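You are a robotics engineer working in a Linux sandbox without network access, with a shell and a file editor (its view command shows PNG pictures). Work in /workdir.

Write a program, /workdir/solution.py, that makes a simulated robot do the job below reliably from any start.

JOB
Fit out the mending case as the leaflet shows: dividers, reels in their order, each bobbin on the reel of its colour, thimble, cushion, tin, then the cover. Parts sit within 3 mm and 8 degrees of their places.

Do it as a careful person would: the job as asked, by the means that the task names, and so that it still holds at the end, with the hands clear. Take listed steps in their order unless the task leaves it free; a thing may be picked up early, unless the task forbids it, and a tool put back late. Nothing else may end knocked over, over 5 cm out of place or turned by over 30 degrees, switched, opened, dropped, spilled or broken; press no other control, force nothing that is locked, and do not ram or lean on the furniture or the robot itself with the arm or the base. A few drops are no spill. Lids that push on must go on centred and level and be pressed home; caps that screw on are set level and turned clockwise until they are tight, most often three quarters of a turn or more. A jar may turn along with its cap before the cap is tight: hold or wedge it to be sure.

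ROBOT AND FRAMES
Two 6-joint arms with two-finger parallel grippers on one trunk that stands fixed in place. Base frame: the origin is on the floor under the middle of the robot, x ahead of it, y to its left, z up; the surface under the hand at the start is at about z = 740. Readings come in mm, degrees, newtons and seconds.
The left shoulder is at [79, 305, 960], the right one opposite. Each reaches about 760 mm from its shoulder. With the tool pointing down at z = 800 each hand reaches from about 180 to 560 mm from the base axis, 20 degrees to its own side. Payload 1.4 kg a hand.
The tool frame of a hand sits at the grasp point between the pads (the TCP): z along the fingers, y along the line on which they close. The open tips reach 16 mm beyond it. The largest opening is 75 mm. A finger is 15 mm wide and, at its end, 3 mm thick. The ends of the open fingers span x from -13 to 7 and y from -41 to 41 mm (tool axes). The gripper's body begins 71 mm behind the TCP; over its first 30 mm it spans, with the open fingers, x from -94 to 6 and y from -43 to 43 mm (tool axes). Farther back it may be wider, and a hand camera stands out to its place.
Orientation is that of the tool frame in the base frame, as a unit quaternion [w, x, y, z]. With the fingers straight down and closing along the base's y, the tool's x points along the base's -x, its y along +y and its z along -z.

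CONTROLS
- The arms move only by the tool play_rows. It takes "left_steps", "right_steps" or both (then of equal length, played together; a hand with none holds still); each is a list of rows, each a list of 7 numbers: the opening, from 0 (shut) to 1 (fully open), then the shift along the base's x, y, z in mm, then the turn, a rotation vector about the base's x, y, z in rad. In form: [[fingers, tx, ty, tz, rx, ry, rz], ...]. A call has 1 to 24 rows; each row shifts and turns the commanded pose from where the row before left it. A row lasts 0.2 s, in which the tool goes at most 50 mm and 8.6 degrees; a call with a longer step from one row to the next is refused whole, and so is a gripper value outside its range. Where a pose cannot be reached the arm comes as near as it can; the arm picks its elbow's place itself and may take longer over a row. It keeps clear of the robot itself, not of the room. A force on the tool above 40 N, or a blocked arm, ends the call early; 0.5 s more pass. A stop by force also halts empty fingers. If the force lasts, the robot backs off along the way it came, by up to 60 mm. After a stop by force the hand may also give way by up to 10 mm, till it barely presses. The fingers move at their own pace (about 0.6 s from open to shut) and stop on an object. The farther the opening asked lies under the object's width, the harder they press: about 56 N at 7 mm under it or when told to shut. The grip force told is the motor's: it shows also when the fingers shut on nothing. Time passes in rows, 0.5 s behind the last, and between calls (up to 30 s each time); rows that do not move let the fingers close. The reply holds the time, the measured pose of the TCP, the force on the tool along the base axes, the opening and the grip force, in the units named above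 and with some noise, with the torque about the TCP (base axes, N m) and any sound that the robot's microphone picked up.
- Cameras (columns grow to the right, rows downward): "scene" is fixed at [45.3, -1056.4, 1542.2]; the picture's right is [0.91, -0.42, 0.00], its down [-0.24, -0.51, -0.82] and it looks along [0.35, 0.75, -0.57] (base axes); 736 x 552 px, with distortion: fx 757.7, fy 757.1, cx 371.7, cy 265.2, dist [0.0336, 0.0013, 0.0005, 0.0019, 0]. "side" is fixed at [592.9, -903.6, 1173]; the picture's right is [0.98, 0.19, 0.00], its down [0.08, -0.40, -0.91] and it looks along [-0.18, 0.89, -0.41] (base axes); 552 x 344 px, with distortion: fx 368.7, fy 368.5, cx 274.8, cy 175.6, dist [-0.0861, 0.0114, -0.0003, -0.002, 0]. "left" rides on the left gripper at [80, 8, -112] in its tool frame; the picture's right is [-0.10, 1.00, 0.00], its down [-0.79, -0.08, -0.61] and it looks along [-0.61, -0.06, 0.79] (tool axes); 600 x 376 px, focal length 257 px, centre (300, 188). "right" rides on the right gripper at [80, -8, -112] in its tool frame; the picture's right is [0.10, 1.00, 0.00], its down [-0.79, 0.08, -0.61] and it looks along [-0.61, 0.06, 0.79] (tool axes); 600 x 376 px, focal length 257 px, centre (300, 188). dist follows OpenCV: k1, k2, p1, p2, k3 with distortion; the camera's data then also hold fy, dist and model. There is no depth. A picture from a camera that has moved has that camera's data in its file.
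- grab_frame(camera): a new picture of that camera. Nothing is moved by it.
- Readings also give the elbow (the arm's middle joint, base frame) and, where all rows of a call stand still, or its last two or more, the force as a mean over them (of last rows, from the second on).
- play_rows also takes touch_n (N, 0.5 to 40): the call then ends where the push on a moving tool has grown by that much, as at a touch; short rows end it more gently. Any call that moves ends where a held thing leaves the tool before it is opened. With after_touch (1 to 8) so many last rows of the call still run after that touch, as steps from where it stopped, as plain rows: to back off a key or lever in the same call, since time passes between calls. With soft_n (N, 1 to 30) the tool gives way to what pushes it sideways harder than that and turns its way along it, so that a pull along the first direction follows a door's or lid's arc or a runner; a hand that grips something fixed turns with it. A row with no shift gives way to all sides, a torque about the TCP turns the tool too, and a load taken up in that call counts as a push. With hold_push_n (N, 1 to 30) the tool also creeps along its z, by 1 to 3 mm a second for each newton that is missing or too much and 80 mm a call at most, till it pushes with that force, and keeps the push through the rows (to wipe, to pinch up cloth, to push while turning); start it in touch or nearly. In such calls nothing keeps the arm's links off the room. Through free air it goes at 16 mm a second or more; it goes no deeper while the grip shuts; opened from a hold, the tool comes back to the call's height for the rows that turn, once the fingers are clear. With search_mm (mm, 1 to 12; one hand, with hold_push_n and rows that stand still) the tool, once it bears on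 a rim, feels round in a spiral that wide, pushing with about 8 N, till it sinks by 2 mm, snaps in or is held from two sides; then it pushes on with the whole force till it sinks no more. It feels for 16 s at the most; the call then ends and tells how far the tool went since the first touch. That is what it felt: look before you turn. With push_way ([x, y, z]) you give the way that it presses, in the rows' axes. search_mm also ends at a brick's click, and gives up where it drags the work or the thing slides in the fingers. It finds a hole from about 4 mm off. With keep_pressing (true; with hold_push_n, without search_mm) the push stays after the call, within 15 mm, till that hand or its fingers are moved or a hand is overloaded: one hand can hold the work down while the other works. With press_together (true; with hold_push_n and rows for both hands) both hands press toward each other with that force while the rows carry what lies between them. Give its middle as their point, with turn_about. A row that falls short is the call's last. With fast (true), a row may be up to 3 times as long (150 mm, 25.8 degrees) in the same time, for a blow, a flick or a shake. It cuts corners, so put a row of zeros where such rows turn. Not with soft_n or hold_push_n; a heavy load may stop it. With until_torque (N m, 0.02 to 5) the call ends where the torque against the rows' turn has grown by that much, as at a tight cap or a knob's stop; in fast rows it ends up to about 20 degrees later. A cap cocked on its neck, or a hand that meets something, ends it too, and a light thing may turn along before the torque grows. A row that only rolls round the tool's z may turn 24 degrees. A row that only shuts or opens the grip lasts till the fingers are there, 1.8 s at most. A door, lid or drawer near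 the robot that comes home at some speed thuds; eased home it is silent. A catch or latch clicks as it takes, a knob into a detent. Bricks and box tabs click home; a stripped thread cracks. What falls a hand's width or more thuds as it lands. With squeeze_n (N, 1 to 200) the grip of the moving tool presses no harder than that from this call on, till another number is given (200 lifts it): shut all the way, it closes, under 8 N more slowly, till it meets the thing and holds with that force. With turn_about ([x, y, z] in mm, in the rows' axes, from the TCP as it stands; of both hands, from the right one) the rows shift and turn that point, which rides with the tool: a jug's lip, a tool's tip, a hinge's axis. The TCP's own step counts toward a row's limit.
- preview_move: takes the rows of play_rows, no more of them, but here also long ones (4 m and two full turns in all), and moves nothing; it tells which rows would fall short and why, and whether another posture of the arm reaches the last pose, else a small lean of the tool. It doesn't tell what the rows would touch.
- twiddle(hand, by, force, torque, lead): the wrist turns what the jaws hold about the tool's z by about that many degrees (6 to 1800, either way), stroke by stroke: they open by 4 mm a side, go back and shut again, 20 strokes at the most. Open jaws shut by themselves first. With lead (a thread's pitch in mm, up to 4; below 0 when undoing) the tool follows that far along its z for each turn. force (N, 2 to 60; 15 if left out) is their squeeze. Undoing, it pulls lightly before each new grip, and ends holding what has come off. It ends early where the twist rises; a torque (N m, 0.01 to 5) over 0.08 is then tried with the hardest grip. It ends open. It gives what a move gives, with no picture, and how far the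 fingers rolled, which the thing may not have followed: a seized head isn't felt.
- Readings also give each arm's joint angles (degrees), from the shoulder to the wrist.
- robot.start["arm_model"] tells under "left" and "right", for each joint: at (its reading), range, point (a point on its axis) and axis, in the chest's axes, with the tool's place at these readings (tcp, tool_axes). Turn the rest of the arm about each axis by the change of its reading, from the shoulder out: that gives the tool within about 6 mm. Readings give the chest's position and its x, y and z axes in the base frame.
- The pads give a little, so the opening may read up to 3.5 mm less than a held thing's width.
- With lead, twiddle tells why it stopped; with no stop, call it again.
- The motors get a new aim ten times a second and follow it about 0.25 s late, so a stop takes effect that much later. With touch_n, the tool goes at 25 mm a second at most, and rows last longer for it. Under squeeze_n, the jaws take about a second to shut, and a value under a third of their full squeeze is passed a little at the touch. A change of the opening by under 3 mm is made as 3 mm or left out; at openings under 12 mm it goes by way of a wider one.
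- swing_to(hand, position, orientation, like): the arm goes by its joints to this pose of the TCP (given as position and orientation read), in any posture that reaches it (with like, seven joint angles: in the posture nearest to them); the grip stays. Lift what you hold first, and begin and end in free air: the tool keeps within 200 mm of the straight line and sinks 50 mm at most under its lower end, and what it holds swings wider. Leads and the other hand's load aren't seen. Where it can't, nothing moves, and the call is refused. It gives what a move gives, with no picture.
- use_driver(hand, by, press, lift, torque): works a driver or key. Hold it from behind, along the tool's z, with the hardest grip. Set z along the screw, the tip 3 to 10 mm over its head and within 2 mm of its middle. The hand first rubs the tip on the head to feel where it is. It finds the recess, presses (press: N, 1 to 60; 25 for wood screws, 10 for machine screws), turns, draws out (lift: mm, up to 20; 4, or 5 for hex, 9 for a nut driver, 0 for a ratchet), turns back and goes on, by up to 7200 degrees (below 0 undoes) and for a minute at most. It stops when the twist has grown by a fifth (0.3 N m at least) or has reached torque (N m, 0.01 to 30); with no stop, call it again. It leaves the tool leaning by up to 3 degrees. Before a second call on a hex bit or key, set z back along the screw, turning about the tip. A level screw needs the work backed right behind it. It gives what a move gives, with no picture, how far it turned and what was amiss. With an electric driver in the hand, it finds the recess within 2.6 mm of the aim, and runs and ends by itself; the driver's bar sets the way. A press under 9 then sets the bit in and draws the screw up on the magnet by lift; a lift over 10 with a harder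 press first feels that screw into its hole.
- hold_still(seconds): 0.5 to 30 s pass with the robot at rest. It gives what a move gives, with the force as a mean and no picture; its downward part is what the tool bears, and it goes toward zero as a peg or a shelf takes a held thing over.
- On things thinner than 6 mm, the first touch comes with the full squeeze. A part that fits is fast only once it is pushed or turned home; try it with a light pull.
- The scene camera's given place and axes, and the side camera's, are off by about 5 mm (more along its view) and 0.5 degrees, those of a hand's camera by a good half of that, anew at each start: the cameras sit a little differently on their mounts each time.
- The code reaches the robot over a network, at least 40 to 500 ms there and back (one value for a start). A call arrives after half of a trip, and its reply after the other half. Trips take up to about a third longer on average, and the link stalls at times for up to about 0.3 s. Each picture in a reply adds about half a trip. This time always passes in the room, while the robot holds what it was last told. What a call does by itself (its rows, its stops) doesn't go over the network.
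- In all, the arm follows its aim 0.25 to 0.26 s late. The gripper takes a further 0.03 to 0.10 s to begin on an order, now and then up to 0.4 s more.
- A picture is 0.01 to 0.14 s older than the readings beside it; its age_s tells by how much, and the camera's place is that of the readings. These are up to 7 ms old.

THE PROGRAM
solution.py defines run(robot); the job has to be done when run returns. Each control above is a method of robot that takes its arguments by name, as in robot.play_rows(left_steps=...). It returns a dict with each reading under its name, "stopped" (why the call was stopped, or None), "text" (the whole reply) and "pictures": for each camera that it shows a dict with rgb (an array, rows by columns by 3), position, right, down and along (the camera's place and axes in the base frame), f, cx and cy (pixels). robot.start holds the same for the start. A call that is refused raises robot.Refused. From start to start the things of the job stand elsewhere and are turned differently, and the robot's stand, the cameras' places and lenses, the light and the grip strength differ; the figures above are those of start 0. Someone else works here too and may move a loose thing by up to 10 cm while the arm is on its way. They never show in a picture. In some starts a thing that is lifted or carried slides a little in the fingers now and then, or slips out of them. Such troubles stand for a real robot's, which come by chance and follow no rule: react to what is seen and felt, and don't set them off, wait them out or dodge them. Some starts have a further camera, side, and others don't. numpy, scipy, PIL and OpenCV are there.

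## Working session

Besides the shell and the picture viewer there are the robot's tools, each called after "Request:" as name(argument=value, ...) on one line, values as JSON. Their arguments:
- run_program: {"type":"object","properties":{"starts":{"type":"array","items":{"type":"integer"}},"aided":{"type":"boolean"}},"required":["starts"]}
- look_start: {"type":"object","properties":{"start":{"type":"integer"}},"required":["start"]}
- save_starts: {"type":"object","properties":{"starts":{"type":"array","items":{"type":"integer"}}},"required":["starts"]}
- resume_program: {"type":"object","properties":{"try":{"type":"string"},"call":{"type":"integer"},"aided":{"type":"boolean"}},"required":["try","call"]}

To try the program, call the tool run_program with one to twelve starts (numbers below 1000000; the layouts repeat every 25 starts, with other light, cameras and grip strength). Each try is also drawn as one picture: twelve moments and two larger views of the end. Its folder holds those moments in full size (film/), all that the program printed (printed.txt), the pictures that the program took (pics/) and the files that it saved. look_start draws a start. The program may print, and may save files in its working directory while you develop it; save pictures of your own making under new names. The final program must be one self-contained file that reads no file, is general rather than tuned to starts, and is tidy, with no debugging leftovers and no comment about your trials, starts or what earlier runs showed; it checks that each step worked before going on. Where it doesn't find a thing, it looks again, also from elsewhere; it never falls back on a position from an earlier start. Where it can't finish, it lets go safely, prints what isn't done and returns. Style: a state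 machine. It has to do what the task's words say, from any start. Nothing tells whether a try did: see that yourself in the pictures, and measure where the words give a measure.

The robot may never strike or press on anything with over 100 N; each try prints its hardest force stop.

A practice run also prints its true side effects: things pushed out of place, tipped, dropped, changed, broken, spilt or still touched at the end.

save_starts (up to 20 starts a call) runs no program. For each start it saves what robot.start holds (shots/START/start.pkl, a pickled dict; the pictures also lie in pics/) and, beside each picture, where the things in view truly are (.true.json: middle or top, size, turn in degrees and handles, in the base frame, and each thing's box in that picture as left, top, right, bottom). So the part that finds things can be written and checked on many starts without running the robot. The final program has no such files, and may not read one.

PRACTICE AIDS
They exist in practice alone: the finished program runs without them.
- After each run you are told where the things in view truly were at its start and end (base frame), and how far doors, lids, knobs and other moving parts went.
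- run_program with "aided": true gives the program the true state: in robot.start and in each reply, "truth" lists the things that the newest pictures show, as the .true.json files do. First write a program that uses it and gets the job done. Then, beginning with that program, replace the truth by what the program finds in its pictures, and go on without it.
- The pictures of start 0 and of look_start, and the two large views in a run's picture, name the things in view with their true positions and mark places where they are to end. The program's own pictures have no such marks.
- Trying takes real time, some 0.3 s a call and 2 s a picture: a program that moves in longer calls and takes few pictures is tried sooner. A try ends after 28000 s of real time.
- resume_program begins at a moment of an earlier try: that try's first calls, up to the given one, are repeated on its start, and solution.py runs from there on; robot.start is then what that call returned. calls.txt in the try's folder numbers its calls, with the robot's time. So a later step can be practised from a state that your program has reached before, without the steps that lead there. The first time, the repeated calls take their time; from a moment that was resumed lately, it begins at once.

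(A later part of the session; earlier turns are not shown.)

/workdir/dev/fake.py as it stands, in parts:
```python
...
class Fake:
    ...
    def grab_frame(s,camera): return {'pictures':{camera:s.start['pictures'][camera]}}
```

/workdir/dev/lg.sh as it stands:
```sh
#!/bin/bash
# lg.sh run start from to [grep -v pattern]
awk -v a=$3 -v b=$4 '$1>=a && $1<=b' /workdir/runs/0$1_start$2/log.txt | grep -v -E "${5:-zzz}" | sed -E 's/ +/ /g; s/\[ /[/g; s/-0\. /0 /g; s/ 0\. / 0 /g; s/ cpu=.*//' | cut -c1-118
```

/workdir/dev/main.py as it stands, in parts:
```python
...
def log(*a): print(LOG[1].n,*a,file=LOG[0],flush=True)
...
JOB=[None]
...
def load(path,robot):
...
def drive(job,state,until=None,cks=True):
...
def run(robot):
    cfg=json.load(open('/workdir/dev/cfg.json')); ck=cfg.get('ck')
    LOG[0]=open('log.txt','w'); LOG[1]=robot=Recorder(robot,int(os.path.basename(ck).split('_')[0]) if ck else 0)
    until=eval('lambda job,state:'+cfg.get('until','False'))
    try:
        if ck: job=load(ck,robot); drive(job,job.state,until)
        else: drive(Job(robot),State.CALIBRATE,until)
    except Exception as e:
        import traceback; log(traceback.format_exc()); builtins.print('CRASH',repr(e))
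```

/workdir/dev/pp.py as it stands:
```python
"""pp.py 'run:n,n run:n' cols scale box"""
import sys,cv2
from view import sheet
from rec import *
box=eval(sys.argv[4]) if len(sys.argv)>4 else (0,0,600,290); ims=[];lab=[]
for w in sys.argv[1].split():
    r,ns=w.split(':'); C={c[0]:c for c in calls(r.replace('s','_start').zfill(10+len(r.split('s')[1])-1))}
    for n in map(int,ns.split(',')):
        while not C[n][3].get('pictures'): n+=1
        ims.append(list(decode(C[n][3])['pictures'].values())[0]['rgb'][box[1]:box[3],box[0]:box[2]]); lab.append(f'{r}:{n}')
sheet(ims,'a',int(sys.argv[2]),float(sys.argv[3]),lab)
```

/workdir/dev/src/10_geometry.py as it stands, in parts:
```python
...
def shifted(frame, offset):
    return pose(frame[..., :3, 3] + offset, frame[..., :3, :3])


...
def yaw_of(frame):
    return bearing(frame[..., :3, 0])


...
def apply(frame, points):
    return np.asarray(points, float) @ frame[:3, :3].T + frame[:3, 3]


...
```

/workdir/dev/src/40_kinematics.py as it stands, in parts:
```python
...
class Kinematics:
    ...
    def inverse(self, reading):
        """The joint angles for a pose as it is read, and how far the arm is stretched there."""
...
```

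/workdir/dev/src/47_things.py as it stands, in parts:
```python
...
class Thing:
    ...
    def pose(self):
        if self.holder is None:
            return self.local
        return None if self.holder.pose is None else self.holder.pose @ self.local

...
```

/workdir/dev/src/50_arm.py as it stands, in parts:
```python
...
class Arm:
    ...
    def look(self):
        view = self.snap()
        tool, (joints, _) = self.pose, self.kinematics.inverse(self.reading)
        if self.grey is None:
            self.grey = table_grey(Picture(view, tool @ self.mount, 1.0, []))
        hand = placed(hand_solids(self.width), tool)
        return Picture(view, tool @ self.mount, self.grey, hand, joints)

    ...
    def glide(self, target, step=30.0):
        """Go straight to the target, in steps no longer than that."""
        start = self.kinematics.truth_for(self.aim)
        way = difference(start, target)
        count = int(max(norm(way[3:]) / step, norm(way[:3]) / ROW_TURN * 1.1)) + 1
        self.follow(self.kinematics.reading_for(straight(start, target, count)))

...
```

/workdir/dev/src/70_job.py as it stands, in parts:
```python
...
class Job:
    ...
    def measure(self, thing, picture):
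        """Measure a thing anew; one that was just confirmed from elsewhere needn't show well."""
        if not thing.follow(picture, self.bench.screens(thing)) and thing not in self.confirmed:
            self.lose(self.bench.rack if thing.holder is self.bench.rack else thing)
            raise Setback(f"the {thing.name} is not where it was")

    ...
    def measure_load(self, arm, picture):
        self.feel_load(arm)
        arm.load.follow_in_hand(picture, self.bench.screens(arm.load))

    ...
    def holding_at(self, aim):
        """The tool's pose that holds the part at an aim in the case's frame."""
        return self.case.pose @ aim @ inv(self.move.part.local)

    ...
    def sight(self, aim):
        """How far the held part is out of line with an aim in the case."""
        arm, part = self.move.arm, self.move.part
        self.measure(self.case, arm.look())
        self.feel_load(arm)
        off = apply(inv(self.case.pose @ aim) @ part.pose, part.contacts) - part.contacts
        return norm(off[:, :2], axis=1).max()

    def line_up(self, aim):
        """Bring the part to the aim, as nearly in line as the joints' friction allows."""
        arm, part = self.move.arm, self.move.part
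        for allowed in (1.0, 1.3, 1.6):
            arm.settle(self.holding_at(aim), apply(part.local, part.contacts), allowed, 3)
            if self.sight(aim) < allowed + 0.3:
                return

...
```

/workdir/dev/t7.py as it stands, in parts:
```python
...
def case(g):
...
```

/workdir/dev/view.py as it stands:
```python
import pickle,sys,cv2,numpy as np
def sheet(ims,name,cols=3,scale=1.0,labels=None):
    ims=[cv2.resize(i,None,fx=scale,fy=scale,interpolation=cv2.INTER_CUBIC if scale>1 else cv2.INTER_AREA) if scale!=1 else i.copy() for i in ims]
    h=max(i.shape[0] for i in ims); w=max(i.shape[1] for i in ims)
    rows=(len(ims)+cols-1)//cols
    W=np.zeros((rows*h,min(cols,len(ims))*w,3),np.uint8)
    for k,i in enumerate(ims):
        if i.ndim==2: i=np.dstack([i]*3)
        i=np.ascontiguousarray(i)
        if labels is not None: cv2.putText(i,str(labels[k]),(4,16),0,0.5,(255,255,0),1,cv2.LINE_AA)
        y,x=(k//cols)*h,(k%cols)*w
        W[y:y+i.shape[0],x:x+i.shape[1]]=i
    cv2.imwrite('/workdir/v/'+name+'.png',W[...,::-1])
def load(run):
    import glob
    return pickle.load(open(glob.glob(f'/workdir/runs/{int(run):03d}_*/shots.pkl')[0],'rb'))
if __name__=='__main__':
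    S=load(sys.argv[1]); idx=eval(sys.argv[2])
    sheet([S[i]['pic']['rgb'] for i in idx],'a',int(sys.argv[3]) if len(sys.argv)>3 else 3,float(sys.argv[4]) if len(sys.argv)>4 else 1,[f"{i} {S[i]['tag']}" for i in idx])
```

Request:
run_program(starts=[25,26,27,28,29,30,31,32,33,34])

```text
start 25: the program ran to its end; ended at 1290 s after 942 calls; force stops 0; side effects: mc thimble is still touched; picture: runs/026_start25/film.png
truly, at the start (base frame, mm): mending case middle [566.0, -50.0, 771.0], turned 179.0 degrees; long divider middle [477.0, 299.0, 758.0], turned -75.0 degrees; short divider middle [361.0, 268.0, 758.0], turned -75.0 degrees; short divider middle [400.0, 278.0, 758.0], turned -75.0 degrees; short divider middle [438.0, 288.0, 758.0], turned -75.0 degrees; red cotton reel middle [512.0, -197.0, 759.0], turned -4.0 degrees; red bobbin middle [376.0, -408.0, 746.0], turned -168.0 degrees; blue cotton reel middle [404.0, -191.0, 759.0], turned -91.0 degrees; blue bobbin middle [685.0, -167.0, 746.0], turned -36.0 degrees; green cotton reel middle [616.0, -411.0, 759.0], turned -46.0 degrees; green bobbin middle [365.0, -265.0, 746.0], turned -102.0 degrees; black cotton reel middle [428.0, -440.0, 759.0], turned 178.0 degrees; black bobbin middle [532.0, -447.0, 746.0], turned 144.0 degrees; thimble middle [354.0, 16.0, 751.0], turned -10.0 degrees; pin cushion middle [514.0, -289.0, 760.0], turned 148.0 degrees; button tin middle [658.0, -272.0, 763.0], turned -113.0 degrees
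truly, at the end (base frame, mm): mending case middle [465.0, -21.0, 771.0], turned 179.0 degrees; long divider middle [466.0, -21.0, 760.0], turned -1.0 degrees; short divider middle [405.0, -20.0, 760.0], turned -91.0 degrees; short divider middle [466.0, -21.0, 760.0], turned -91.0 degrees; short divider middle [526.0, -21.0, 760.0], turned 89.0 degrees; red cotton reel middle [555.0, -55.0, 767.0], turned 10.0 degrees; red bobbin middle [555.0, -56.0, 792.0], turned -125.0 degrees; blue cotton reel middle [495.0, -55.0, 767.0], turned -77.0 degrees; blue bobbin middle [496.0, -55.0, 792.0], turned -23.0 degrees; green cotton reel middle [435.0, -54.0, 767.0], turned -33.0 degrees; green bobbin middle [436.0, -54.0, 792.0], turned -74.0 degrees; black cotton reel middle [375.0, -53.0, 767.0], turned -138.0 degrees; black bobbin middle [376.0, -52.0, 792.0], turned -156.0 degrees; thimble middle [566.0, 5.0, 806.0], turned -3.0 degrees; pin cushion middle [514.0, -289.0, 760.0], turned 148.0 degrees; button tin middle [658.0, -272.0, 763.0], turned -113.0 degrees
230 SEAT: the short divider 1 does not go in
678 SEAT: the thimble does not go in
711 SEAT: the thimble does not go in
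744 SEAT: the thimble does not go in
776 SEAT: the thimble does not go in
811 SEAT: the thimble does not go in
844 SEAT: the thimble does not go in
876 SEAT: the thimble does not go in
909 SEAT: the thimble does not go in
942 SEAT: the thimble does not go in

start 26: the program ran to its end; ended at 947 s after 729 calls; force stops 0; side effects: none; picture: runs/026_start26/film.png
truly, at the start (base frame, mm): mending case middle [492.0, 13.0, 771.0], turned 94.0 degrees; long divider middle [463.0, 334.0, 758.0], turned -91.0 degrees; short divider middle [343.0, 337.0, 758.0], turned -91.0 degrees; short divider middle [383.0, 336.0, 758.0], turned -91.0 degrees; short divider middle [423.0, 335.0, 758.0], turned -91.0 degrees; red cotton reel middle [543.0, -287.0, 759.0], turned 143.0 degrees; red bobbin middle [367.0, -40.0, 746.0], turned 100.0 degrees; blue cotton reel middle [507.0, -173.0, 759.0], turned 11.0 degrees; blue bobbin middle [639.0, -94.0, 746.0], turned 47.0 degrees; green cotton reel middle [537.0, -474.0, 759.0], turned 78.0 degrees; green bobbin middle [584.0, -229.0, 746.0], turned 125.0 degrees; black cotton reel middle [326.0, 46.0, 759.0], turned 79.0 degrees; black bobbin middle [380.0, -150.0, 746.0], turned -154.0 degrees; thimble middle [628.0, -284.0, 751.0], turned 50.0 degrees; pin cushion middle [642.0, -341.0, 760.0], turned 145.0 degrees; button tin middle [538.0, -373.0, 763.0], turned -172.0 degrees
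truly, at the end (base frame, mm): mending case middle [493.0, 13.0, 771.0], turned 94.0 degrees; long divider middle [493.0, 13.0, 760.0], turned 94.0 degrees; short divider middle [489.0, 73.0, 760.0], turned -176.0 degrees; short divider middle [493.0, 13.0, 760.0], turned -176.0 degrees; short divider middle [497.0, -47.0, 760.0], turned -177.0 degrees; red cotton reel middle [465.0, -80.0, 767.0], turned -153.0 degrees; red bobbin middle [466.0, -79.0, 792.0], turned 88.0 degrees; blue cotton reel middle [462.0, -19.0, 767.0], turned 61.0 degrees; blue bobbin middle [462.0, -19.0, 792.0], turned 65.0 degrees; green cotton reel middle [457.0, 41.0, 767.0], turned 155.0 degrees; green bobbin middle [458.0, 40.0, 792.0], turned 145.0 degrees; black cotton reel middle [453.0, 101.0, 767.0], turned 68.0 degrees; black bobbin middle [454.0, 100.0, 792.0], turned -120.0 degrees; thimble middle [532.0, -75.0, 772.0], turned 54.0 degrees; pin cushion middle [527.0, -15.0, 768.0], turned -120.0 degrees; button tin middle [524.0, 44.0, 771.0], turned -108.0 degrees
235 PICK: the fingers missed the short divider 3
452 PICK: the blue bobbin is not where it was
658 PICK: the cover is not where it was
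729 the case is fitted out

start 27: the program ran to its end; ended at 1029 s after 761 calls; force stops 0; side effects: none; picture: runs/026_start27/film.png
truly, at the start (base frame, mm): mending case middle [430.0, 22.0, 771.0], turned -91.0 degrees; long divider middle [371.0, 305.0, 758.0], turned -105.0 degrees; short divider middle [255.0, 335.0, 758.0], turned -105.0 degrees; short divider middle [293.0, 325.0, 758.0], turned -105.0 degrees; short divider middle [332.0, 315.0, 758.0], turned -105.0 degrees; red cotton reel middle [318.0, 16.0, 759.0], turned 164.0 degrees; red bobbin middle [286.0, -158.0, 746.0], turned -21.0 degrees; blue cotton reel middle [444.0, -452.0, 759.0], turned -163.0 degrees; blue bobbin middle [530.0, -385.0, 746.0], turned 9.0 degrees; green cotton reel middle [423.0, -195.0, 759.0], turned -142.0 degrees; green bobbin middle [479.0, -173.0, 746.0], turned -44.0 degrees; black cotton reel middle [332.0, -229.0, 759.0], turned -133.0 degrees; black bobbin middle [259.0, 7.0, 746.0], turned -114.0 degrees; thimble middle [275.0, -45.0, 751.0], turned 156.0 degrees; pin cushion middle [268.0, -319.0, 760.0], turned 124.0 degrees; button tin middle [264.0, -471.0, 763.0], turned 172.0 degrees
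truly, at the end (base frame, mm): mending case middle [430.0, 22.0, 771.0], turned -91.0 degrees; long divider middle [430.0, 22.0, 760.0], turned 89.0 degrees; short divider middle [428.0, -38.0, 760.0], turned 179.0 degrees; short divider middle [430.0, 22.0, 760.0], turned 179.0 degrees; short divider middle [431.0, 82.0, 760.0], turned 179.0 degrees; red cotton reel middle [465.0, 111.0, 767.0], turned 146.0 degrees; red bobbin middle [465.0, 111.0, 792.0], turned 6.0 degrees; blue cotton reel middle [464.0, 51.0, 767.0], turned -94.0 degrees; blue bobbin middle [464.0, 51.0, 792.0], turned 65.0 degrees; green cotton reel middle [463.0, -9.0, 767.0], turned -100.0 degrees; green bobbin middle [462.0, -9.0, 792.0], turned -15.0 degrees; black cotton reel middle [461.0, -69.0, 767.0], turned -91.0 degrees; black bobbin middle [461.0, -68.0, 792.0], turned -147.0 degrees; thimble middle [400.0, 112.0, 772.0], turned -177.0 degrees; pin cushion middle [397.0, 53.0, 768.0], turned -149.0 degrees; button tin middle [396.0, -8.0, 771.0], turned -86.0 degrees
404 PICK: the blue reel is not where it was
761 the case is fitted out

start 28: the program ran to its end; ended at 1024 s after 810 calls; force stops 0; side effects: none; picture: runs/026_start28/film.png
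truly, at the start (base frame, mm): mending case middle [503.0, 145.0, 771.0], turned -88.0 degrees; long divider middle [480.0, 460.0, 758.0], turned -56.0 degrees; short divider middle [381.0, 392.0, 758.0], turned -56.0 degrees; short divider middle [414.0, 415.0, 758.0], turned -56.0 degrees; short divider middle [447.0, 437.0, 758.0], turned -56.0 degrees; red cotton reel middle [656.0, 201.0, 759.0], turned -135.0 degrees; red bobbin middle [459.0, -143.0, 746.0], turned 96.0 degrees; blue cotton reel middle [379.0, -199.0, 759.0], turned 79.0 degrees; blue bobbin middle [512.0, -181.0, 746.0], turned -49.0 degrees; green cotton reel middle [458.0, -86.0, 759.0], turned 98.0 degrees; green bobbin middle [646.0, 50.0, 746.0], turned 11.0 degrees; black cotton reel middle [350.0, 68.0, 759.0], turned -74.0 degrees; black bobbin middle [325.0, -133.0, 746.0], turned -98.0 degrees; thimble middle [389.0, 196.0, 751.0], turned -40.0 degrees; pin cushion middle [623.0, -249.0, 760.0], turned -2.0 degrees; button tin middle [341.0, 138.0, 763.0], turned 99.0 degrees
truly, at the end (base frame, mm): mending case middle [504.0, 145.0, 771.0], turned -88.0 degrees; long divider middle [504.0, 144.0, 760.0], turned -88.0 degrees; short divider middle [506.0, 85.0, 760.0], turned 2.0 degrees; short divider middle [505.0, 145.0, 760.0], turned 2.0 degrees; short divider middle [503.0, 205.0, 760.0], turned 2.0 degrees; red cotton reel middle [535.0, 236.0, 767.0], turned -163.0 degrees; red bobbin middle [535.0, 235.0, 792.0], turned 129.0 degrees; blue cotton reel middle [537.0, 175.0, 767.0], turned 97.0 degrees; blue bobbin middle [537.0, 175.0, 792.0], turned 0.0 degrees; green cotton reel middle [538.0, 116.0, 767.0], turned 56.0 degrees; green bobbin middle [537.0, 116.0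, 792.0], turned -14.0 degrees; black cotton reel middle [539.0, 55.0, 767.0], turned -104.0 degrees; black bobbin middle [540.0, 55.0, 792.0], turned -65.0 degrees; thimble middle [469.0, 233.0, 772.0], turned -37.0 degrees; pin cushion middle [470.0, 174.0, 768.0], turned 18.0 degrees; button tin middle [472.0, 114.0, 771.0], turned 72.0 degrees
354 PICK: the black reel is not where it was
490 PICK: the green bobbin is not where it was
684 SEAT: the cushion does not go in
810 the case is fitted out

start 29: the program ran to its end; ended at 965 s after 893 calls; force stops 0; side effects: none; picture: runs/026_start29/film.png
truly, at the start (base frame, mm): mending case middle [665.0, 64.0, 771.0], turned -33.0 degrees; long divider middle [551.0, 340.0, 758.0], turned -98.0 degrees; short divider middle [432.0, 358.0, 758.0], turned -98.0 degrees; short divider middle [472.0, 352.0, 758.0], turned -98.0 degrees; short divider middle [511.0, 346.0, 758.0], turned -98.0 degrees; red cotton reel middle [631.0, -191.0, 759.0], turned -146.0 degrees; red bobbin middle [534.0, -256.0, 746.0], turned -163.0 degrees; blue cotton reel middle [592.0, -301.0, 759.0], turned 93.0 degrees; blue bobbin middle [428.0, -140.0, 746.0], turned 64.0 degrees; green cotton reel middle [453.0, -288.0, 759.0], turned -54.0 degrees; green bobbin middle [699.0, -290.0, 746.0], turned -166.0 degrees; black cotton reel middle [470.0, -38.0, 759.0], turned -165.0 degrees; black bobbin middle [450.0, 102.0, 746.0], turned 116.0 degrees; thimble middle [620.0, -136.0, 751.0], turned -146.0 degrees; pin cushion middle [730.0, -137.0, 760.0], turned -78.0 degrees; button tin middle [507.0, -140.0, 763.0], turned 4.0 degrees
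truly, at the end (base frame, mm): mending case middle [489.0, 40.0, 771.0], turned -78.0 degrees; long divider middle [489.0, 41.0, 760.0], turned 102.0 degrees; short divider middle [502.0, -18.0, 760.0], turned -168.0 degrees; short divider middle [489.0, 40.0, 760.0], turned -168.0 degrees; short divider middle [477.0, 99.0, 760.0], turned -168.0 degrees; red cotton reel middle [502.0, 135.0, 767.0], turned 166.0 degrees; red bobbin middle [503.0, 135.0, 792.0], turned -106.0 degrees; blue cotton reel middle [515.0, 77.0, 767.0], turned 148.0 degrees; blue bobbin middle [515.0, 76.0, 792.0], turned 76.0 degrees; green cotton reel middle [528.0, 18.0, 767.0], turned 18.0 degrees; green bobbin middle [528.0, 17.0, 792.0], turned -122.0 degrees; black cotton reel middle [540.0, -41.0, 767.0], turned -125.0 degrees; black bobbin middle [540.0, -41.0, 792.0], turned 115.0 degrees; thimble middle [438.0, 121.0, 772.0], turned -119.0 degrees; pin cushion middle [451.0, 63.0, 768.0], turned -21.0 degrees; button tin middle [463.0, 3.0, 771.0], turned 61.0 degrees
242 SEAT: the short divider 1 does not go in
380 PICK: the red reel is not where it was
707 PICK: the black bobbin is not where it was
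791 PICK: the cushion is not where it was
887 PICK: the cover is not where it was
893 PLAN: no way was found to move the cover
893 PLAN: no way was found to move the cover
893 PLAN: no way was found to move the cover
893 PLAN: no way was found to move the cover
893 PLAN: no way was found to move the cover

start 30: the program ran to its end; ended at 1121 s after 952 calls; force stops 0; side effects: none; picture: runs/026_start30/film.png
truly, at the start (base frame, mm): mending case middle [571.0, 158.0, 771.0], turned -177.0 degrees; long divider middle [473.0, 406.0, 758.0], turned -100.0 degrees; short divider middle [355.0, 427.0, 758.0], turned -100.0 degrees; short divider middle [394.0, 420.0, 758.0], turned -100.0 degrees; short divider middle [434.0, 413.0, 758.0], turned -100.0 degrees; red cotton reel middle [560.0, -191.0, 759.0], turned -5.0 degrees; red bobbin middle [641.0, 19.0, 746.0], turned 60.0 degrees; blue cotton reel middle [442.0, 23.0, 759.0], turned -12.0 degrees; blue bobbin middle [392.0, 91.0, 746.0], turned 101.0 degrees; green cotton reel middle [572.0, -305.0, 759.0], turned -54.0 degrees; green bobbin middle [392.0, -334.0, 746.0], turned -149.0 degrees; black cotton reel middle [392.0, 176.0, 759.0], turned 138.0 degrees; black bobbin middle [529.0, -22.0, 746.0], turned -84.0 degrees; thimble middle [347.0, 227.0, 751.0], turned 128.0 degrees; pin cushion middle [573.0, -103.0, 760.0], turned 110.0 degrees; button tin middle [383.0, -270.0, 763.0], turned 65.0 degrees
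truly, at the end (base frame, mm): mending case middle [462.0, 36.0, 771.0], turned -134.0 degrees; long divider middle [462.0, 36.0, 760.0], turned -134.0 degrees; short divider middle [420.0, -8.0, 760.0], turned 136.0 degrees; short divider middle [462.0, 36.0, 760.0], turned 136.0 degrees; short divider middle [504.0, 79.0, 760.0], turned 136.0 degrees; red cotton reel middle [548.0, 77.0, 767.0], turned 88.0 degrees; red bobbin middle [548.0, 78.0, 792.0], turned 61.0 degrees; blue cotton reel middle [506.0, 34.0, 767.0], turned 51.0 degrees; blue bobbin middle [506.0, 34.0, 792.0], turned 102.0 degrees; green cotton reel middle [465.0, -9.0, 767.0], turned -7.0 degrees; green bobbin middle [465.0, -9.0, 792.0], turned -117.0 degrees; black cotton reel middle [423.0, -52.0, 767.0], turned 67.0 degrees; black bobbin middle [424.0, -52.0, 792.0], turned -93.0 degrees; thimble middle [501.0, 123.0, 772.0], turned 115.0 degrees; pin cushion middle [459.0, 80.0, 768.0], turned 142.0 degrees; button tin middle [418.0, 37.0, 771.0], turned 112.0 degrees
214 PULL_CASE: the case is not where it was
755 SEAT: the black bobbin does not go in
952 the case is fitted out

start 31: the program ran to its end; ended at 1014 s after 820 calls; force stops 0; side effects: none; picture: runs/026_start31/film.png
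truly, at the start (base frame, mm): mending case middle [534.0, 111.0, 771.0], turned 4.0 degrees; long divider middle [534.0, 323.0, 758.0], turned -110.0 degrees; short divider middle [421.0, 363.0, 758.0], turned -110.0 degrees; short divider middle [458.0, 350.0, 758.0], turned -110.0 degrees; short divider middle [496.0, 336.0, 758.0], turned -110.0 degrees; red cotton reel middle [420.0, -134.0, 759.0], turned -155.0 degrees; red bobbin middle [566.0, -323.0, 746.0], turned -10.0 degrees; blue cotton reel middle [343.0, -93.0, 759.0], turned 60.0 degrees; blue bobbin middle [286.0, -41.0, 746.0], turned -71.0 degrees; green cotton reel middle [617.0, -298.0, 759.0], turned -134.0 degrees; green bobbin middle [475.0, -53.0, 746.0], turned 177.0 degrees; black cotton reel middle [422.0, -72.0, 759.0], turned -88.0 degrees; black bobbin middle [532.0, -201.0, 746.0], turned -96.0 degrees; thimble middle [322.0, 183.0, 751.0], turned -82.0 degrees; pin cushion middle [625.0, -201.0, 760.0], turned -8.0 degrees; button tin middle [355.0, 134.0, 763.0], turned 27.0 degrees
truly, at the end (base frame, mm): mending case middle [461.0, 60.0, 771.0], turned 3.0 degrees; long divider middle [461.0, 60.0, 760.0], turned -177.0 degrees; short divider middle [521.0, 63.0, 760.0], turned 94.0 degrees; short divider middle [461.0, 59.0, 760.0], turned 93.0 degrees; short divider middle [401.0, 56.0, 760.0], turned 93.0 degrees; red cotton reel middle [370.0, 87.0, 767.0], turned -152.0 degrees; red bobbin middle [370.0, 87.0, 792.0], turned 40.0 degrees; blue cotton reel middle [429.0, 91.0, 767.0], turned 96.0 degrees; blue bobbin middle [430.0, 90.0, 792.0], turned -36.0 degrees; green cotton reel middle [490.0, 94.0, 767.0], turned -83.0 degrees; green bobbin middle [490.0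, 94.0, 792.0], turned -163.0 degrees; black cotton reel middle [548.0, 98.0, 767.0], turned -68.0 degrees; black bobbin middle [550.0, 97.0, 792.0], turned -61.0 degrees; thimble middle [374.0, 21.0, 772.0], turned -152.0 degrees; pin cushion middle [434.0, 25.0, 768.0], turned -18.0 degrees; button tin middle [493.0, 29.0, 771.0], turned 32.0 degrees
301 PICK: the red reel is not where it was
745 SET_DOWN: the left hand has no free way
780 SET_DOWN: the cover is not where it was
820 the case is fitted out

start 32: the program ran to its end; ended at 768 s after 713 calls; force stops 0; side effects: none; picture: runs/026_start32/film.png
truly, at the start (base frame, mm): mending case middle [478.0, 118.0, 771.0], turned -17.0 degrees; long divider middle [395.0, 390.0, 758.0], turned -94.0 degrees; short divider middle [276.0, 398.0, 758.0], turned -94.0 degrees; short divider middle [316.0, 395.0, 758.0], turned -94.0 degrees; short divider middle [356.0, 393.0, 758.0], turned -94.0 degrees; red cotton reel middle [383.0, -280.0, 759.0], turned -137.0 degrees; red bobbin middle [596.0, -223.0, 746.0], turned 158.0 degrees; blue cotton reel middle [355.0, -141.0, 759.0], turned 121.0 degrees; blue bobbin middle [278.0, -19.0, 746.0], turned -128.0 degrees; green cotton reel middle [484.0, -234.0, 759.0], turned -26.0 degrees; green bobbin middle [388.0, -28.0, 746.0], turned 83.0 degrees; black cotton reel middle [495.0, -28.0, 759.0], turned 96.0 degrees; black bobbin middle [572.0, -132.0, 746.0], turned 46.0 degrees; thimble middle [536.0, -266.0, 751.0], turned -28.0 degrees; pin cushion middle [496.0, -131.0, 760.0], turned -44.0 degrees; button tin middle [409.0, -340.0, 763.0], turned -109.0 degrees
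truly, at the end (base frame, mm): mending case middle [391.0, 42.0, 771.0], turned -32.0 degrees; long divider middle [391.0, 42.0, 760.0], turned 149.0 degrees; short divider middle [441.0, 10.0, 760.0], turned 59.0 degrees; short divider middle [390.0, 42.0, 760.0], turned 59.0 degrees; short divider middle [340.0, 73.0, 760.0], turned 58.0 degrees; red cotton reel middle [331.0, 117.0, 767.0], turned -153.0 degrees; red bobbin middle [332.0, 117.0, 792.0], turned -158.0 degrees; blue cotton reel middle [382.0, 86.0, 767.0], turned 151.0 degrees; blue bobbin middle [383.0, 85.0, 792.0], turned -99.0 degrees; green cotton reel middle [434.0, 54.0, 767.0], turned -43.0 degrees; green bobbin middle [434.0, 55.0, 792.0], turned 66.0 degrees; black cotton reel middle [484.0, 23.0, 767.0], turned 81.0 degrees; black bobbin middle [485.0, 24.0, 792.0], turned 75.0 degrees; thimble middle [297.0, 62.0, 772.0], turned 32.0 degrees; pin cushion middle [349.0, 30.0, 768.0], turned -59.0 degrees; button tin middle [399.0, -1.0, 771.0], turned -110.0 degrees
713 the case is fitted out

start 33: the program ran to its end; ended at 948 s after 840 calls; force stops 0; side effects: none; picture: runs/026_start33/film.png
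truly, at the start (base frame, mm): mending case middle [618.0, 136.0, 771.0], turned 4.0 degrees; long divider middle [506.0, 367.0, 758.0], turned -95.0 degrees; short divider middle [386.0, 378.0, 758.0], turned -95.0 degrees; short divider middle [426.0, 374.0, 758.0], turned -95.0 degrees; short divider middle [466.0, 371.0, 758.0], turned -95.0 degrees; red cotton reel middle [442.0, -112.0, 759.0], turned -23.0 degrees; red bobbin middle [390.0, -263.0, 746.0], turned 155.0 degrees; blue cotton reel middle [408.0, -214.0, 759.0], turned -164.0 degrees; blue bobbin middle [469.0, -309.0, 746.0], turned 57.0 degrees; green cotton reel middle [462.0, -167.0, 759.0], turned -84.0 degrees; green bobbin middle [376.0, 5.0, 746.0], turned 78.0 degrees; black cotton reel middle [545.0, -41.0, 759.0], turned -32.0 degrees; black bobbin middle [658.0, -26.0, 746.0], turned -138.0 degrees; thimble middle [345.0, 166.0, 751.0], turned -174.0 degrees; pin cushion middle [738.0, -173.0, 760.0], turned -85.0 degrees; button tin middle [465.0, 9.0, 763.0], turned -165.0 degrees
truly, at the end (base frame, mm): mending case middle [476.0, 73.0, 771.0], turned 4.0 degrees; long divider middle [476.0, 73.0, 760.0], turned -176.0 degrees; short divider middle [535.0, 76.0, 760.0], turned 94.0 degrees; short divider middle [476.0, 72.0, 760.0], turned 94.0 degrees; short divider middle [416.0, 69.0, 760.0], turned 94.0 degrees; red cotton reel middle [384.0, 100.0, 767.0], turned -50.0 degrees; red bobbin middle [383.0, 100.0, 792.0], turned -157.0 degrees; blue cotton reel middle [444.0, 103.0, 767.0], turned -131.0 degrees; blue bobbin middle [443.0, 103.0, 792.0], turned 104.0 degrees; green cotton reel middle [503.0, 107.0, 767.0], turned -51.0 degrees; green bobbin middle [504.0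, 107.0, 792.0], turned 80.0 degrees; black cotton reel middle [564.0, 111.0, 767.0], turned -30.0 degrees; black bobbin middle [563.0, 111.0, 792.0], turned -116.0 degrees; thimble middle [388.0, 34.0, 772.0], turned 174.0 degrees; pin cushion middle [448.0, 38.0, 768.0], turned -67.0 degrees; button tin middle [507.0, 42.0, 771.0], turned -146.0 degrees
602 PICK: the black bobbin is not where it was
688 PICK: the cushion is not where it was
840 the case is fitted out

start 34: the program ran to its end; ended at 982 s after 805 calls; force stops 0; side effects: none; picture: runs/026_start34/film.png
truly, at the start (base frame, mm): mending case middle [499.0, 97.0, 771.0], turned 5.0 degrees; long divider middle [433.0, 388.0, 758.0], turned -86.0 degrees; short divider middle [313.0, 380.0, 758.0], turned -86.0 degrees; short divider middle [353.0, 383.0, 758.0], turned -86.0 degrees; short divider middle [393.0, 385.0, 758.0], turned -86.0 degrees; red cotton reel middle [525.0, -192.0, 759.0], turned -134.0 degrees; red bobbin middle [317.0, 69.0, 746.0], turned -170.0 degrees; blue cotton reel middle [373.0, -77.0, 759.0], turned 84.0 degrees; blue bobbin middle [281.0, -332.0, 746.0], turned -178.0 degrees; green cotton reel middle [419.0, -228.0, 759.0], turned -31.0 degrees; green bobbin middle [581.0, -47.0, 746.0], turned -65.0 degrees; black cotton reel middle [481.0, -25.0, 759.0], turned 86.0 degrees; black bobbin middle [518.0, -358.0, 746.0], turned -107.0 degrees; thimble middle [281.0, 245.0, 751.0], turned -106.0 degrees; pin cushion middle [297.0, 141.0, 760.0], turned -145.0 degrees; button tin middle [425.0, -308.0, 763.0], turned 47.0 degrees
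truly, at the end (base frame, mm): mending case middle [419.0, -27.0, 771.0], turned 6.0 degrees; long divider middle [419.0, -28.0, 760.0], turned -174.0 degrees; short divider middle [479.0, -21.0, 760.0], turned 96.0 degrees; short divider middle [419.0, -27.0, 760.0], turned 96.0 degrees; short divider middle [359.0, -33.0, 760.0], turned 96.0 degrees; red cotton reel middle [326.0, -4.0, 767.0], turned -113.0 degrees; red bobbin middle [326.0, -4.0, 792.0], turned 180.0 degrees; blue cotton reel middle [385.0, 3.0, 767.0], turned 90.0 degrees; blue bobbin middle [385.0, 3.0, 792.0], turned -82.0 degrees; green cotton reel middle [446.0, 8.0, 767.0], turned -11.0 degrees; green bobbin middle [446.0, 9.0, 792.0], turned -57.0 degrees; black cotton reel middle [505.0, 14.0, 767.0], turned 92.0 degrees; black bobbin middle [506.0, 15.0, 792.0], turned -56.0 degrees; thimble middle [333.0, -70.0, 772.0], turned -115.0 degrees; pin cushion middle [392.0, -63.0, 768.0], turned -170.0 degrees; button tin middle [452.0, -58.0, 771.0], turned 83.0 degrees
805 the case is fitted out
```

```bash
cd /workdir
dev/lg.sh 26 25 655 750 "STATE PLAN|STATE REC"; echo; dev/lg.sh 26 29 878 895 "STATE PLAN|STATE REC" | head -20; grep -h "found cover" runs/026_start*/log.txt | sed -E 's/ +/ /g'
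```

```text
656 fit case 3 0.81 510 [-0.3 0.2 0.1 -0.7 -0.5 0.1]
656 fit black bobbin 3 1.00 33 [0.2 0.1 0 0.1 -0.2 0.8]
656 PRINT in place: black bobbin
656 STATE PICK thimble left tilt 30 cost 27 from [441. 121.] yaw -30 to [-90. -33.] yaw 150 seat True t=919
661 fit thimble 3 1.00 26 [0. 0 0 -1. 1.1 0 ]
664 fit thimble 3 0.86 22 [0 0 0 -1.6 0.2 -0.2]
666 hold thimble [0. 0 0.2 -0.4 1. 0.8] F [-2.4 0.6 0.1] w 16.7
670 fit thimble 3 0.88 17 [0 -0.1 0 -0.3 0.1 -0.4]
670 fit thimble 3 0.00 0 [0 0 0 0 0 -0.]
670 fit thimble 3 0.00 0 [0 0 0. 0 0 -0.]
670 STATE SEAT t=940
673 fit case 3 0.87 333 [-0.3 -0.3 0 2. 0.9 -0.3]
673 fit thimble 3 0.69 13 [0 0 0. 0 0.1 -0.1]
673 fit thimble 3 0.00 0 [0. 0 0 0 0 0.]
673 fit thimble 3 0.11 2 [0. 0 0 0.1 0 0.2]
676 fit case 3 0.85 322 [-0.2 -0.1 0.1 -0.1 0.8 -0.6]
676 sight 0.4 [0.1 -0.1 -0.3 -0.4 0 1.1] F [-0.6 0.2 1.5] w 16.7
677 lower False [0. -0.6 0 2.4 -0.1 12.6] F [-4.3 2.7 7.6]
678 PRINT SEAT: the thimble does not go in
679 STATE PICK thimble left tilt 30 cost 69 from [567. 4.] yaw -32 to [540. 120.] yaw -15 seat False t=954
679 STATE SET_DOWN t=954
682 fit thimble 3 0.89 17 [0 0 0 0.1 0 0.2]
682 fit thimble 3 0.00 0 [0. 0 0 0 0 0.]
682 fit thimble 3 0.00 0 [0. 0 0 0 0. 0.]
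689 fit thimble 3 1.00 25 [0. 0 0 2. -0.6 0 ]
689 STATE PICK thimble left tilt 30 cost 27 from [544. 119.] yaw -15 to [-90. -33.] yaw 150 seat True t=966
693 fit thimble 3 1.00 26 [0. 0 0. -0.5 -0.8 0 ]
696 fit thimble 3 1.00 26 [0. 0 0. -1.6 -0.7 -0.2]
698 hold thimble [-0.1 -0.1 -0.1 -0.6 0.2 -0.7] F [-0.3 0.8 0 ] w 16.7
702 fit thimble 3 0.72 14 [0 -0.1 0 -0.4 0.3 -0.7]
702 fit thimble 3 0.00 0 [0 0 0 0 0 0.]
702 fit thimble 3 0.00 0 [0. 0 0. 0 0 -0.]
702 STATE SEAT t=982
705 fit case 3 0.86 341 [-0.2 -0.2 0.1 -1. -2. -0.1]
705 fit thimble 3 0.77 15 [0 -0.1 0 0 0 0.1]
705 fit thimble 3 0.00 0 [0. 0 0 0 0 0.]
705 fit thimble 3 0.00 0 [0 0 0. 0 0 -0.1]
709 fit case 3 0.86 325 [-0.2 -0.2 0.1 0 0 -0.4]
709 sight 0.7 [-0.1 0 -0.1 0.5 0.5 0.4] F [-3.8 1. 0.8] w 16.7
710 lower False [0. -0.7 0 3.2 -0.1 13.1] F [0.4 0.6 9. ]
711 PRINT SEAT: the thimble does not go in
712 STATE PICK thimble left tilt 30 cost 75 from [569. 5.] yaw -32 to [540. 120.] yaw -15 seat False t=996
712 STATE SET_DOWN t=996
715 fit thimble 3 0.83 16 [0 0.1 0 0.2 0 0.2]
715 fit thimble 3 0.00 0 [0 0 0 0 0. 0.]
715 fit thimble 3 0.00 0 [0 0 0 0 0 0.]
722 fit thimble 3 1.00 25 [0. 0 0. 1.7 -0.7 0 ]
722 STATE PICK thimble left tilt 30 cost 27 from [543. 117.] yaw -15 to [-90. -33.] yaw 150 seat True t=1008
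726 fit thimble 3 1.00 25 [0. 0 0 0.4 0.2 0 ]
729 fit thimble 3 1.00 26 [0. 0 0 -2.5 0.6 -0.2]
731 hold thimble [0. 0 -0.1 -0.6 -0.5 0.8] F [0.1 0.7 0.7] w 16.7
735 fit thimble 3 0.61 12 [0 0 0 -0.3 0.2 -0.4]
735 fit thimble 3 0.00 0 [0. 0 0 0 0 0.]
735 fit thimble 3 0.00 0 [0. 0 0 0 0 -0.]
735 STATE SEAT t=1024
738 fit case 3 0.85 329 [-0.2 -0.3 -0.2 0.1 0.1 -0.7]
738 fit thimble 3 0.74 15 [0 -0.1 0 0 0. 0 ]
738 fit thimble 3 0.00 0 [0. 0 0 0 0 0.]
738 fit thimble 3 0.00 0 [0 0 0 0 0 0.]
742 fit case 3 0.86 331 [-0.2 -0.2 0.2 -0.3 0.3 -0.1]
742 sight 0.8 [0 0 -0.2 -0.2 -0.8 -0.4] F [0.5 -1.2 0.1] w 16.7
743 lower False [0 -0.6 -0.3 3.8 -1. 12. ] F [-2. 0.6 7.4]
744 PRINT SEAT: the thimble does not go in
745 STATE PICK thimble left tilt 30 cost 69 from [568. 5.] yaw -32 to [540. 120.] yaw -15 seat False t=1038
745 STATE SET_DOWN t=1038
748 fit thimble 3 0.66 12 [0. 0.2 0 0.4 -0.1 0.5]
748 fit thimble 3 0.00 0 [0. 0 0. 0 0 -0.]
748 fit thimble 3 0.00 0 [0. 0 0 0 0 -0.]

880 STATE CHECK t=946
882 fit case 3 0.81 505 [0.1 0.1 -0.1 -0.3 1.1 0.6]
882 fit tin 3 0.68 75 [0. 0.2 0 -0.1 -0.2 -0.3]
882 PRINT in place: tin
882 STATE PICK cover left tilt 65 cost 119 from [739. 168.] yaw -102 to [580. -200.] yaw -165 seat False t=947
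887 fit cover 5 0.44 95 [0 0 1.1 -3.3 5.8 1.7]
887 fit cover 5 0.44 95 [0 0 1.1 -3.2 5.7 1.7]
887 PRINT PICK: the cover is not where it was
887 STATE SEARCH t=958
893 found cover [814. 414. 740.] 70.0
893 PRINT PLAN: no way was found to move the cover
893 PRINT PLAN: no way was found to move the cover
893 PRINT PLAN: no way was found to move the cover
893 PRINT PLAN: no way was found to move the cover
893 PRINT PLAN: no way was found to move the cover
103 found cover [667. 288. 740.] 72.0
103 found cover [712. 339. 740.] 146.0
664 found cover [706. 348. 740.] 146.0
103 found cover [610. 327. 740.] 2.0
103 found cover [775. 447. 740.] 8.0
103 found cover [739. 168. 740.] 78.0
893 found cover [814. 414. 740.] 70.0
103 found cover [667. 456. 740.] 148.0
103 found cover [694. 441. 740.] 98.0
787 found cover [ 547. -165. 740.] 112.0
102 found cover [568. 414. 740.] 100.0
103 found cover [718. 402. 740.] 120.0
103 found cover [559. 477. 740.] 88.0
```

```bash
cd /workdir/dev; cat rec.py | head -50; python - <<'E'
s=open('main.py').read()
s=s.replace("        if ck: job=load(ck,robot); drive(job,job.state,until)","        if cfg.get('exp'):\n            import exps; job=load(ck,robot); JOB[0]=job; getattr(exps,cfg['exp'])(job,log)\n        elif ck: job=load(ck,robot); drive(job,job.state,until)")
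open('main.py','w').write(s)
E
cat > exps.py <<'E'
from lib import *
def truth(job,arm):
    r=job.link.robot.grab_frame(camera=arm.side)
    return {t['name']:t for t in r.get('truth',[])} if isinstance(r.get('truth'),list) else r.get('truth')
def thimble(job,log):
    _,arm,part,_,_,seat,_=job.move
    job.go(arm,job.holding_at(shifted(seat,part.approach*EZ)))
    p=arm.look(); job.measure(job.case,p); job.measure_load(arm,p)
    job.line_up(shifted(seat,19*EZ))
    for z in (19,16,13,10,7):
        arm.glide(job.holding_at(shifted(seat,z*EZ)),4); job.sight(shifted(seat,z*EZ))
        T=truth(job,arm)
        log('TRUTH',T if z==19 else [T[k] for k in T if 'thimble' in k],'EST',apply(part.pose,11.5*EZ),job.case.pose[:3,3],yaw_of(job.case.pose),arm.kinematics.inverse(arm.reading))
E
echo '{"ck":"/workdir/runs/026_start25/ck/670_SEAT.pk","exp":"thimble"}' > cfg.json; python pp.py "26s29:887,890,893" 3 0.85 0,0,600,376
```

```text
"""dev recorder / replayer"""
import pickle,os,glob,time,cv2,numpy as np
class Recorder:
    def __init__(s,robot,first=0):
        s._r=robot; s.start=robot.start; s.Refused=robot.Refused; s.n=first; s._f=open('calls.pkl','wb'); s._put('start',{},robot.start); s.truth=robot.start.get('truth')
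    def _put(s,name,kw,r):
        r=dict(r)
        if r.get('pictures'): r['pictures']={c:{**p,'rgb':cv2.imencode('.png',np.asarray(p['rgb']),[cv2.IMWRITE_PNG_COMPRESSION,1])[1]} for c,p in r['pictures'].items()}
        pickle.dump((s.n,name,kw,r),s._f); s._f.flush()
    def __getattr__(s,name):
        if name.startswith('_'): raise AttributeError(name)
        def f(**kw):
            s.n+=1
            try: r=getattr(s._r,name)(**kw)
            except s.Refused as e: s._put(name,kw,{'refused':str(e)}); raise
            s._put(name,kw,r)
            if r.get('truth'): s.truth=r['truth']
            return r
        return f
def rundir(run): return glob.glob(f'/workdir/runs/{int(run):03d}_*')[0] if str(run).isdigit() else '/workdir/runs/'+run
def calls(run):
    out=[]
    with open(rundir(run)+'/calls.pkl','rb') as f:
        while True:
            try: out.append(pickle.load(f))
            except (EOFError,pickle.UnpicklingError): return out
def decode(r):
    r=dict(r)
    if r.get('pictures'): r['pictures']={c:{**p,'rgb':cv2.imdecode(p['rgb'],1)} for c,p in r['pictures'].items()}
    return r
class End(BaseException): pass
class Replay:
    class Refused(Exception): pass
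    def __init__(s,run,stop=10**9,after=None):
        s.c=calls(run); s.i=0 if after is None else after-s.c[0][0]; s.start=decode(s.c[s.i][3]); s.n=s.c[s.i][0]; s.stop=stop; s.truth=s.start.get('truth')
    def __getattr__(s,name):
        if name.startswith('_'): raise AttributeError(name)
        def f(**kw):
            s.i+=1
            if s.i>=len(s.c) or s.c[s.i][0]>s.stop: raise End('end')
            s.n,nm,k,r=s.c[s.i]
            if nm!=name: raise End(f'diverged at {s.n}: wanted {name}, logged {nm}')
            if 'refused' in r: raise s.Refused(r['refused'])
            if r.get('truth'): s.truth=r['truth']
            return decode(r)
        return f
```

Request:
resume_program(try="026_start25", call=670, aided=true)

```text
start 25: the program ran to its end; ended at 968 s after 26 calls; force stops 0; side effects: mc thimble is still touched; picture: runs/027_start25/film.png
truly, at the start (base frame, mm): mending case middle [566.0, -50.0, 771.0], turned 179.0 degrees; long divider middle [477.0, 299.0, 758.0], turned -75.0 degrees; short divider middle [361.0, 268.0, 758.0], turned -75.0 degrees; short divider middle [400.0, 278.0, 758.0], turned -75.0 degrees; short divider middle [438.0, 288.0, 758.0], turned -75.0 degrees; red cotton reel middle [512.0, -197.0, 759.0], turned -4.0 degrees; red bobbin middle [376.0, -408.0, 746.0], turned -168.0 degrees; blue cotton reel middle [404.0, -191.0, 759.0], turned -91.0 degrees; blue bobbin middle [685.0, -167.0, 746.0], turned -36.0 degrees; green cotton reel middle [616.0, -411.0, 759.0], turned -46.0 degrees; green bobbin middle [365.0, -265.0, 746.0], turned -102.0 degrees; black cotton reel middle [428.0, -440.0, 759.0], turned 178.0 degrees; black bobbin middle [532.0, -447.0, 746.0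], turned 144.0 degrees; thimble middle [354.0, 16.0, 751.0], turned -10.0 degrees; pin cushion middle [514.0, -289.0, 760.0], turned 148.0 degrees; button tin middle [658.0, -272.0, 763.0], turned -113.0 degrees
truly, at the end (base frame, mm): mending case middle [465.0, -21.0, 771.0], turned 179.0 degrees; long divider middle [466.0, -21.0, 760.0], turned -1.0 degrees; short divider middle [405.0, -20.0, 760.0], turned -91.0 degrees; short divider middle [466.0, -21.0, 760.0], turned -91.0 degrees; short divider middle [526.0, -21.0, 760.0], turned 89.0 degrees; red cotton reel middle [555.0, -55.0, 767.0], turned 10.0 degrees; red bobbin middle [555.0, -56.0, 792.0], turned -125.0 degrees; blue cotton reel middle [495.0, -55.0, 767.0], turned -77.0 degrees; blue bobbin middle [496.0, -55.0, 792.0], turned -23.0 degrees; green cotton reel middle [435.0, -54.0, 767.0], turned -33.0 degrees; green bobbin middle [436.0, -53.0, 792.0], turned -74.0 degrees; black cotton reel middle [375.0, -53.0, 767.0], turned -138.0 degrees; black bobbin middle [376.0, -52.0, 792.0], turned -156.0 degrees; thimble middle [563.0, 6.0, 785.0], turned 2.0 degrees; pin cushion middle [514.0, -289.0, 760.0], turned 148.0 degrees; button tin middle [658.0, -272.0, 763.0], turned -113.0 degrees
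```

View /workdir/runs/026_start29/film.png

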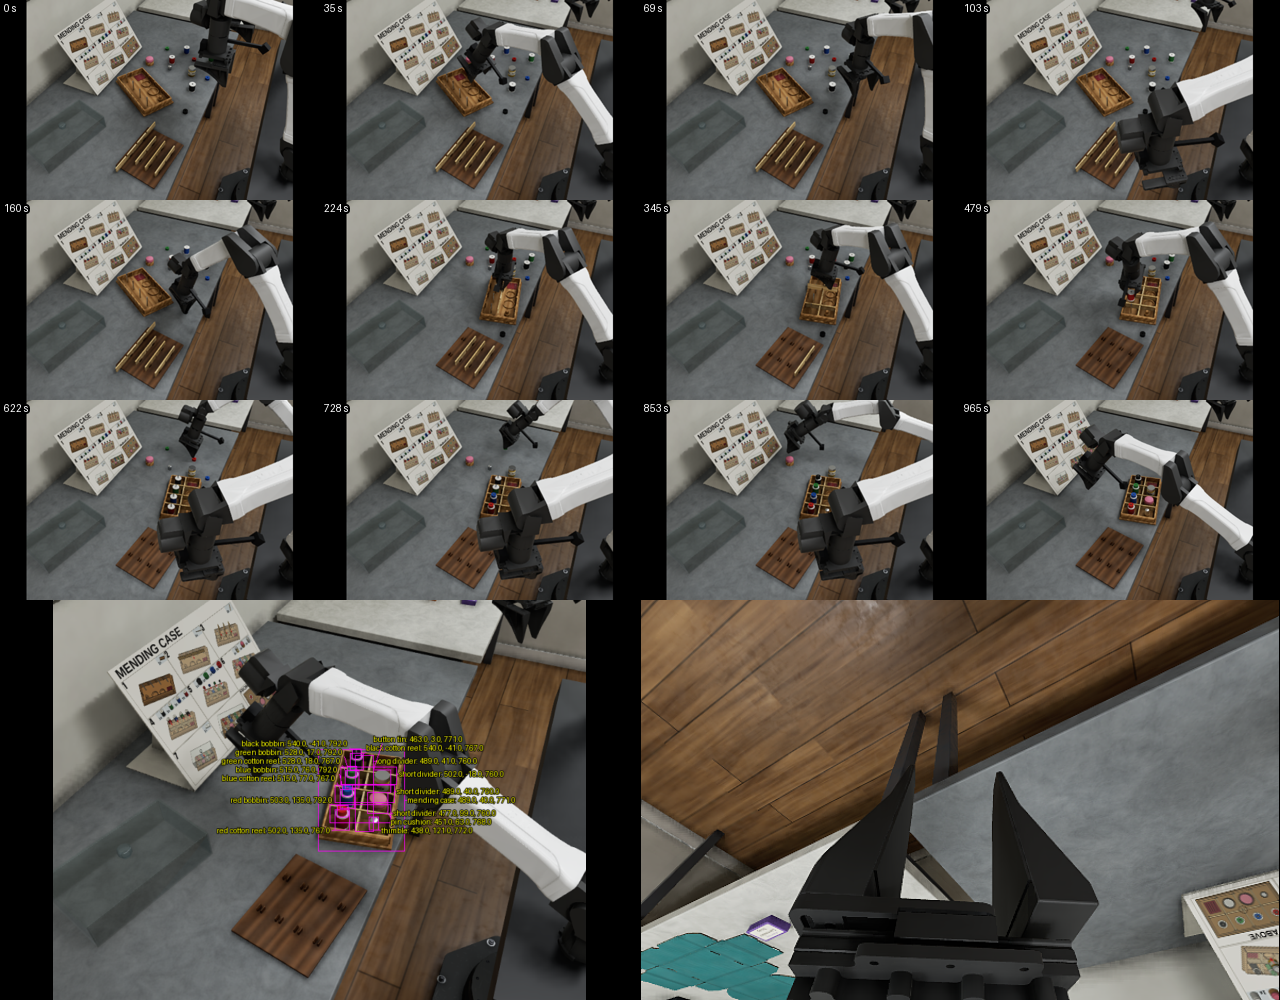

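```bash
cd /workdir; sed -E 's/ +/ /g' runs/027_start25/log.txt | grep -E "TRUTH|sight|Error|Trace" | cut -c1-900 | sed -E "s/'box'[^]]*\]//g" | cut -c1-520
```

```text
676 sight 0.4 [ 0. 0.3 -0.2 0.3 -0.3 0.7] F [0.1 0.6 0.4] w 16.7
679 sight 0.4 [ 0. 0.4 -0.3 0.3 -0.3 0.6] F [0.1 0.5 0. ] w 16.7
680 TRUTH {'mending case': {'name': 'mending case', 'centre': [465.0, -21.0, 771.0], 'size': [261.0, 149.0, 62.0], 'yaw': 179.0, 'tilt': 0, 'foot_top_z': [740.0, 802.0]}, 'long divider': {'name': 'long divider', 'centre': [466.0, -21.0, 760.0], 'size': [239.0, 4.0, 24.0], 'yaw': -1.0, 'tilt': 0, 'foot_top_z': [748.0, 772.0]}, 'short divider': {'name': 'short divider', 'centre': [526.0, -21.0, 760.0], 'size': [127.0, 4.0, 24.0], 'yaw': 89.0, 'tilt': 0, 'foot_top_z': [748.0, 772.0]}, 'red cotton reel': {'name': 'red 
683 sight 1.5 [-0.2 0.3 0. -1.3 -0.7 -1.7] F [ 3.6 -1.2 -0.5] w 16.7
684 TRUTH [{'name': 'thimble', 'centre': [559.0, 7.0, 786.0], 'size': [18.0, 18.0, 23.0], 'yaw': 2.0, 'tilt': 1, 'foot_top_z': [774.0, 797.0]}] EST [564.64 6.58 785.68] [475.1 -23.83 739.95] 178.41388553672647 (array([-30.61, 61.84, 54.61, 36.5 , -1.35, 0.85]), np.float64(483.7609447036357))
687 sight 0.7 [-0.2 0.1 0. -0. -0.7 1.3] F [-0.6 0.2 0.3] w 16.7
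688 TRUTH [{'name': 'thimble', 'centre': [560.0, 7.0, 785.0], 'size': [18.0, 18.0, 23.0], 'yaw': 2.0, 'tilt': 1, 'foot_top_z': [774.0, 797.0]}] EST [565.97 7.01 785.21] [475.31 -22.91 739.63] 178.51392243070399 (array([-30.51, 62. , 54.46, 36.36, -1.35, 0.87]), np.float64(484.0054512267201))
691 sight 1.5 [-0.2 -0.3 0.1 1.5 -0.4 4.4] F [-0.3 0.4 3.9] w 16.7
692 TRUTH [{'name': 'thimble', 'centre': [561.0, 6.0, 785.0], 'size': [18.0, 18.0, 23.0], 'yaw': 2.0, 'tilt': 0, 'foot_top_z': [774.0, 797.0]}] EST [567.53 7.31 784.6 ] [475.5 -22.17 739.1 ] 178.5523409747333 (array([-30.39, 61.98, 54.76, 35.71, -1.3 , 0.86]), np.float64(483.52887763224504))
695 sight 3.2 [-0.1 -0.6 0.1 3.2 -0.3 7.2] F [-0.9 0.1 6.6] w 16.7
696 TRUTH [{'name': 'thimble', 'centre': [563.0, 6.0, 785.0], 'size': [18.0, 18.0, 23.0], 'yaw': 2.0, 'tilt': 1, 'foot_top_z': [774.0, 797.0]}] EST [568.67 6.73 783.72] [475.12 -21.84 738.36] 178.5499884770965 (array([-30.44, 62.2 , 54.62, 35.43, -1.48, 0.89]), np.float64(483.7496424854899))
```

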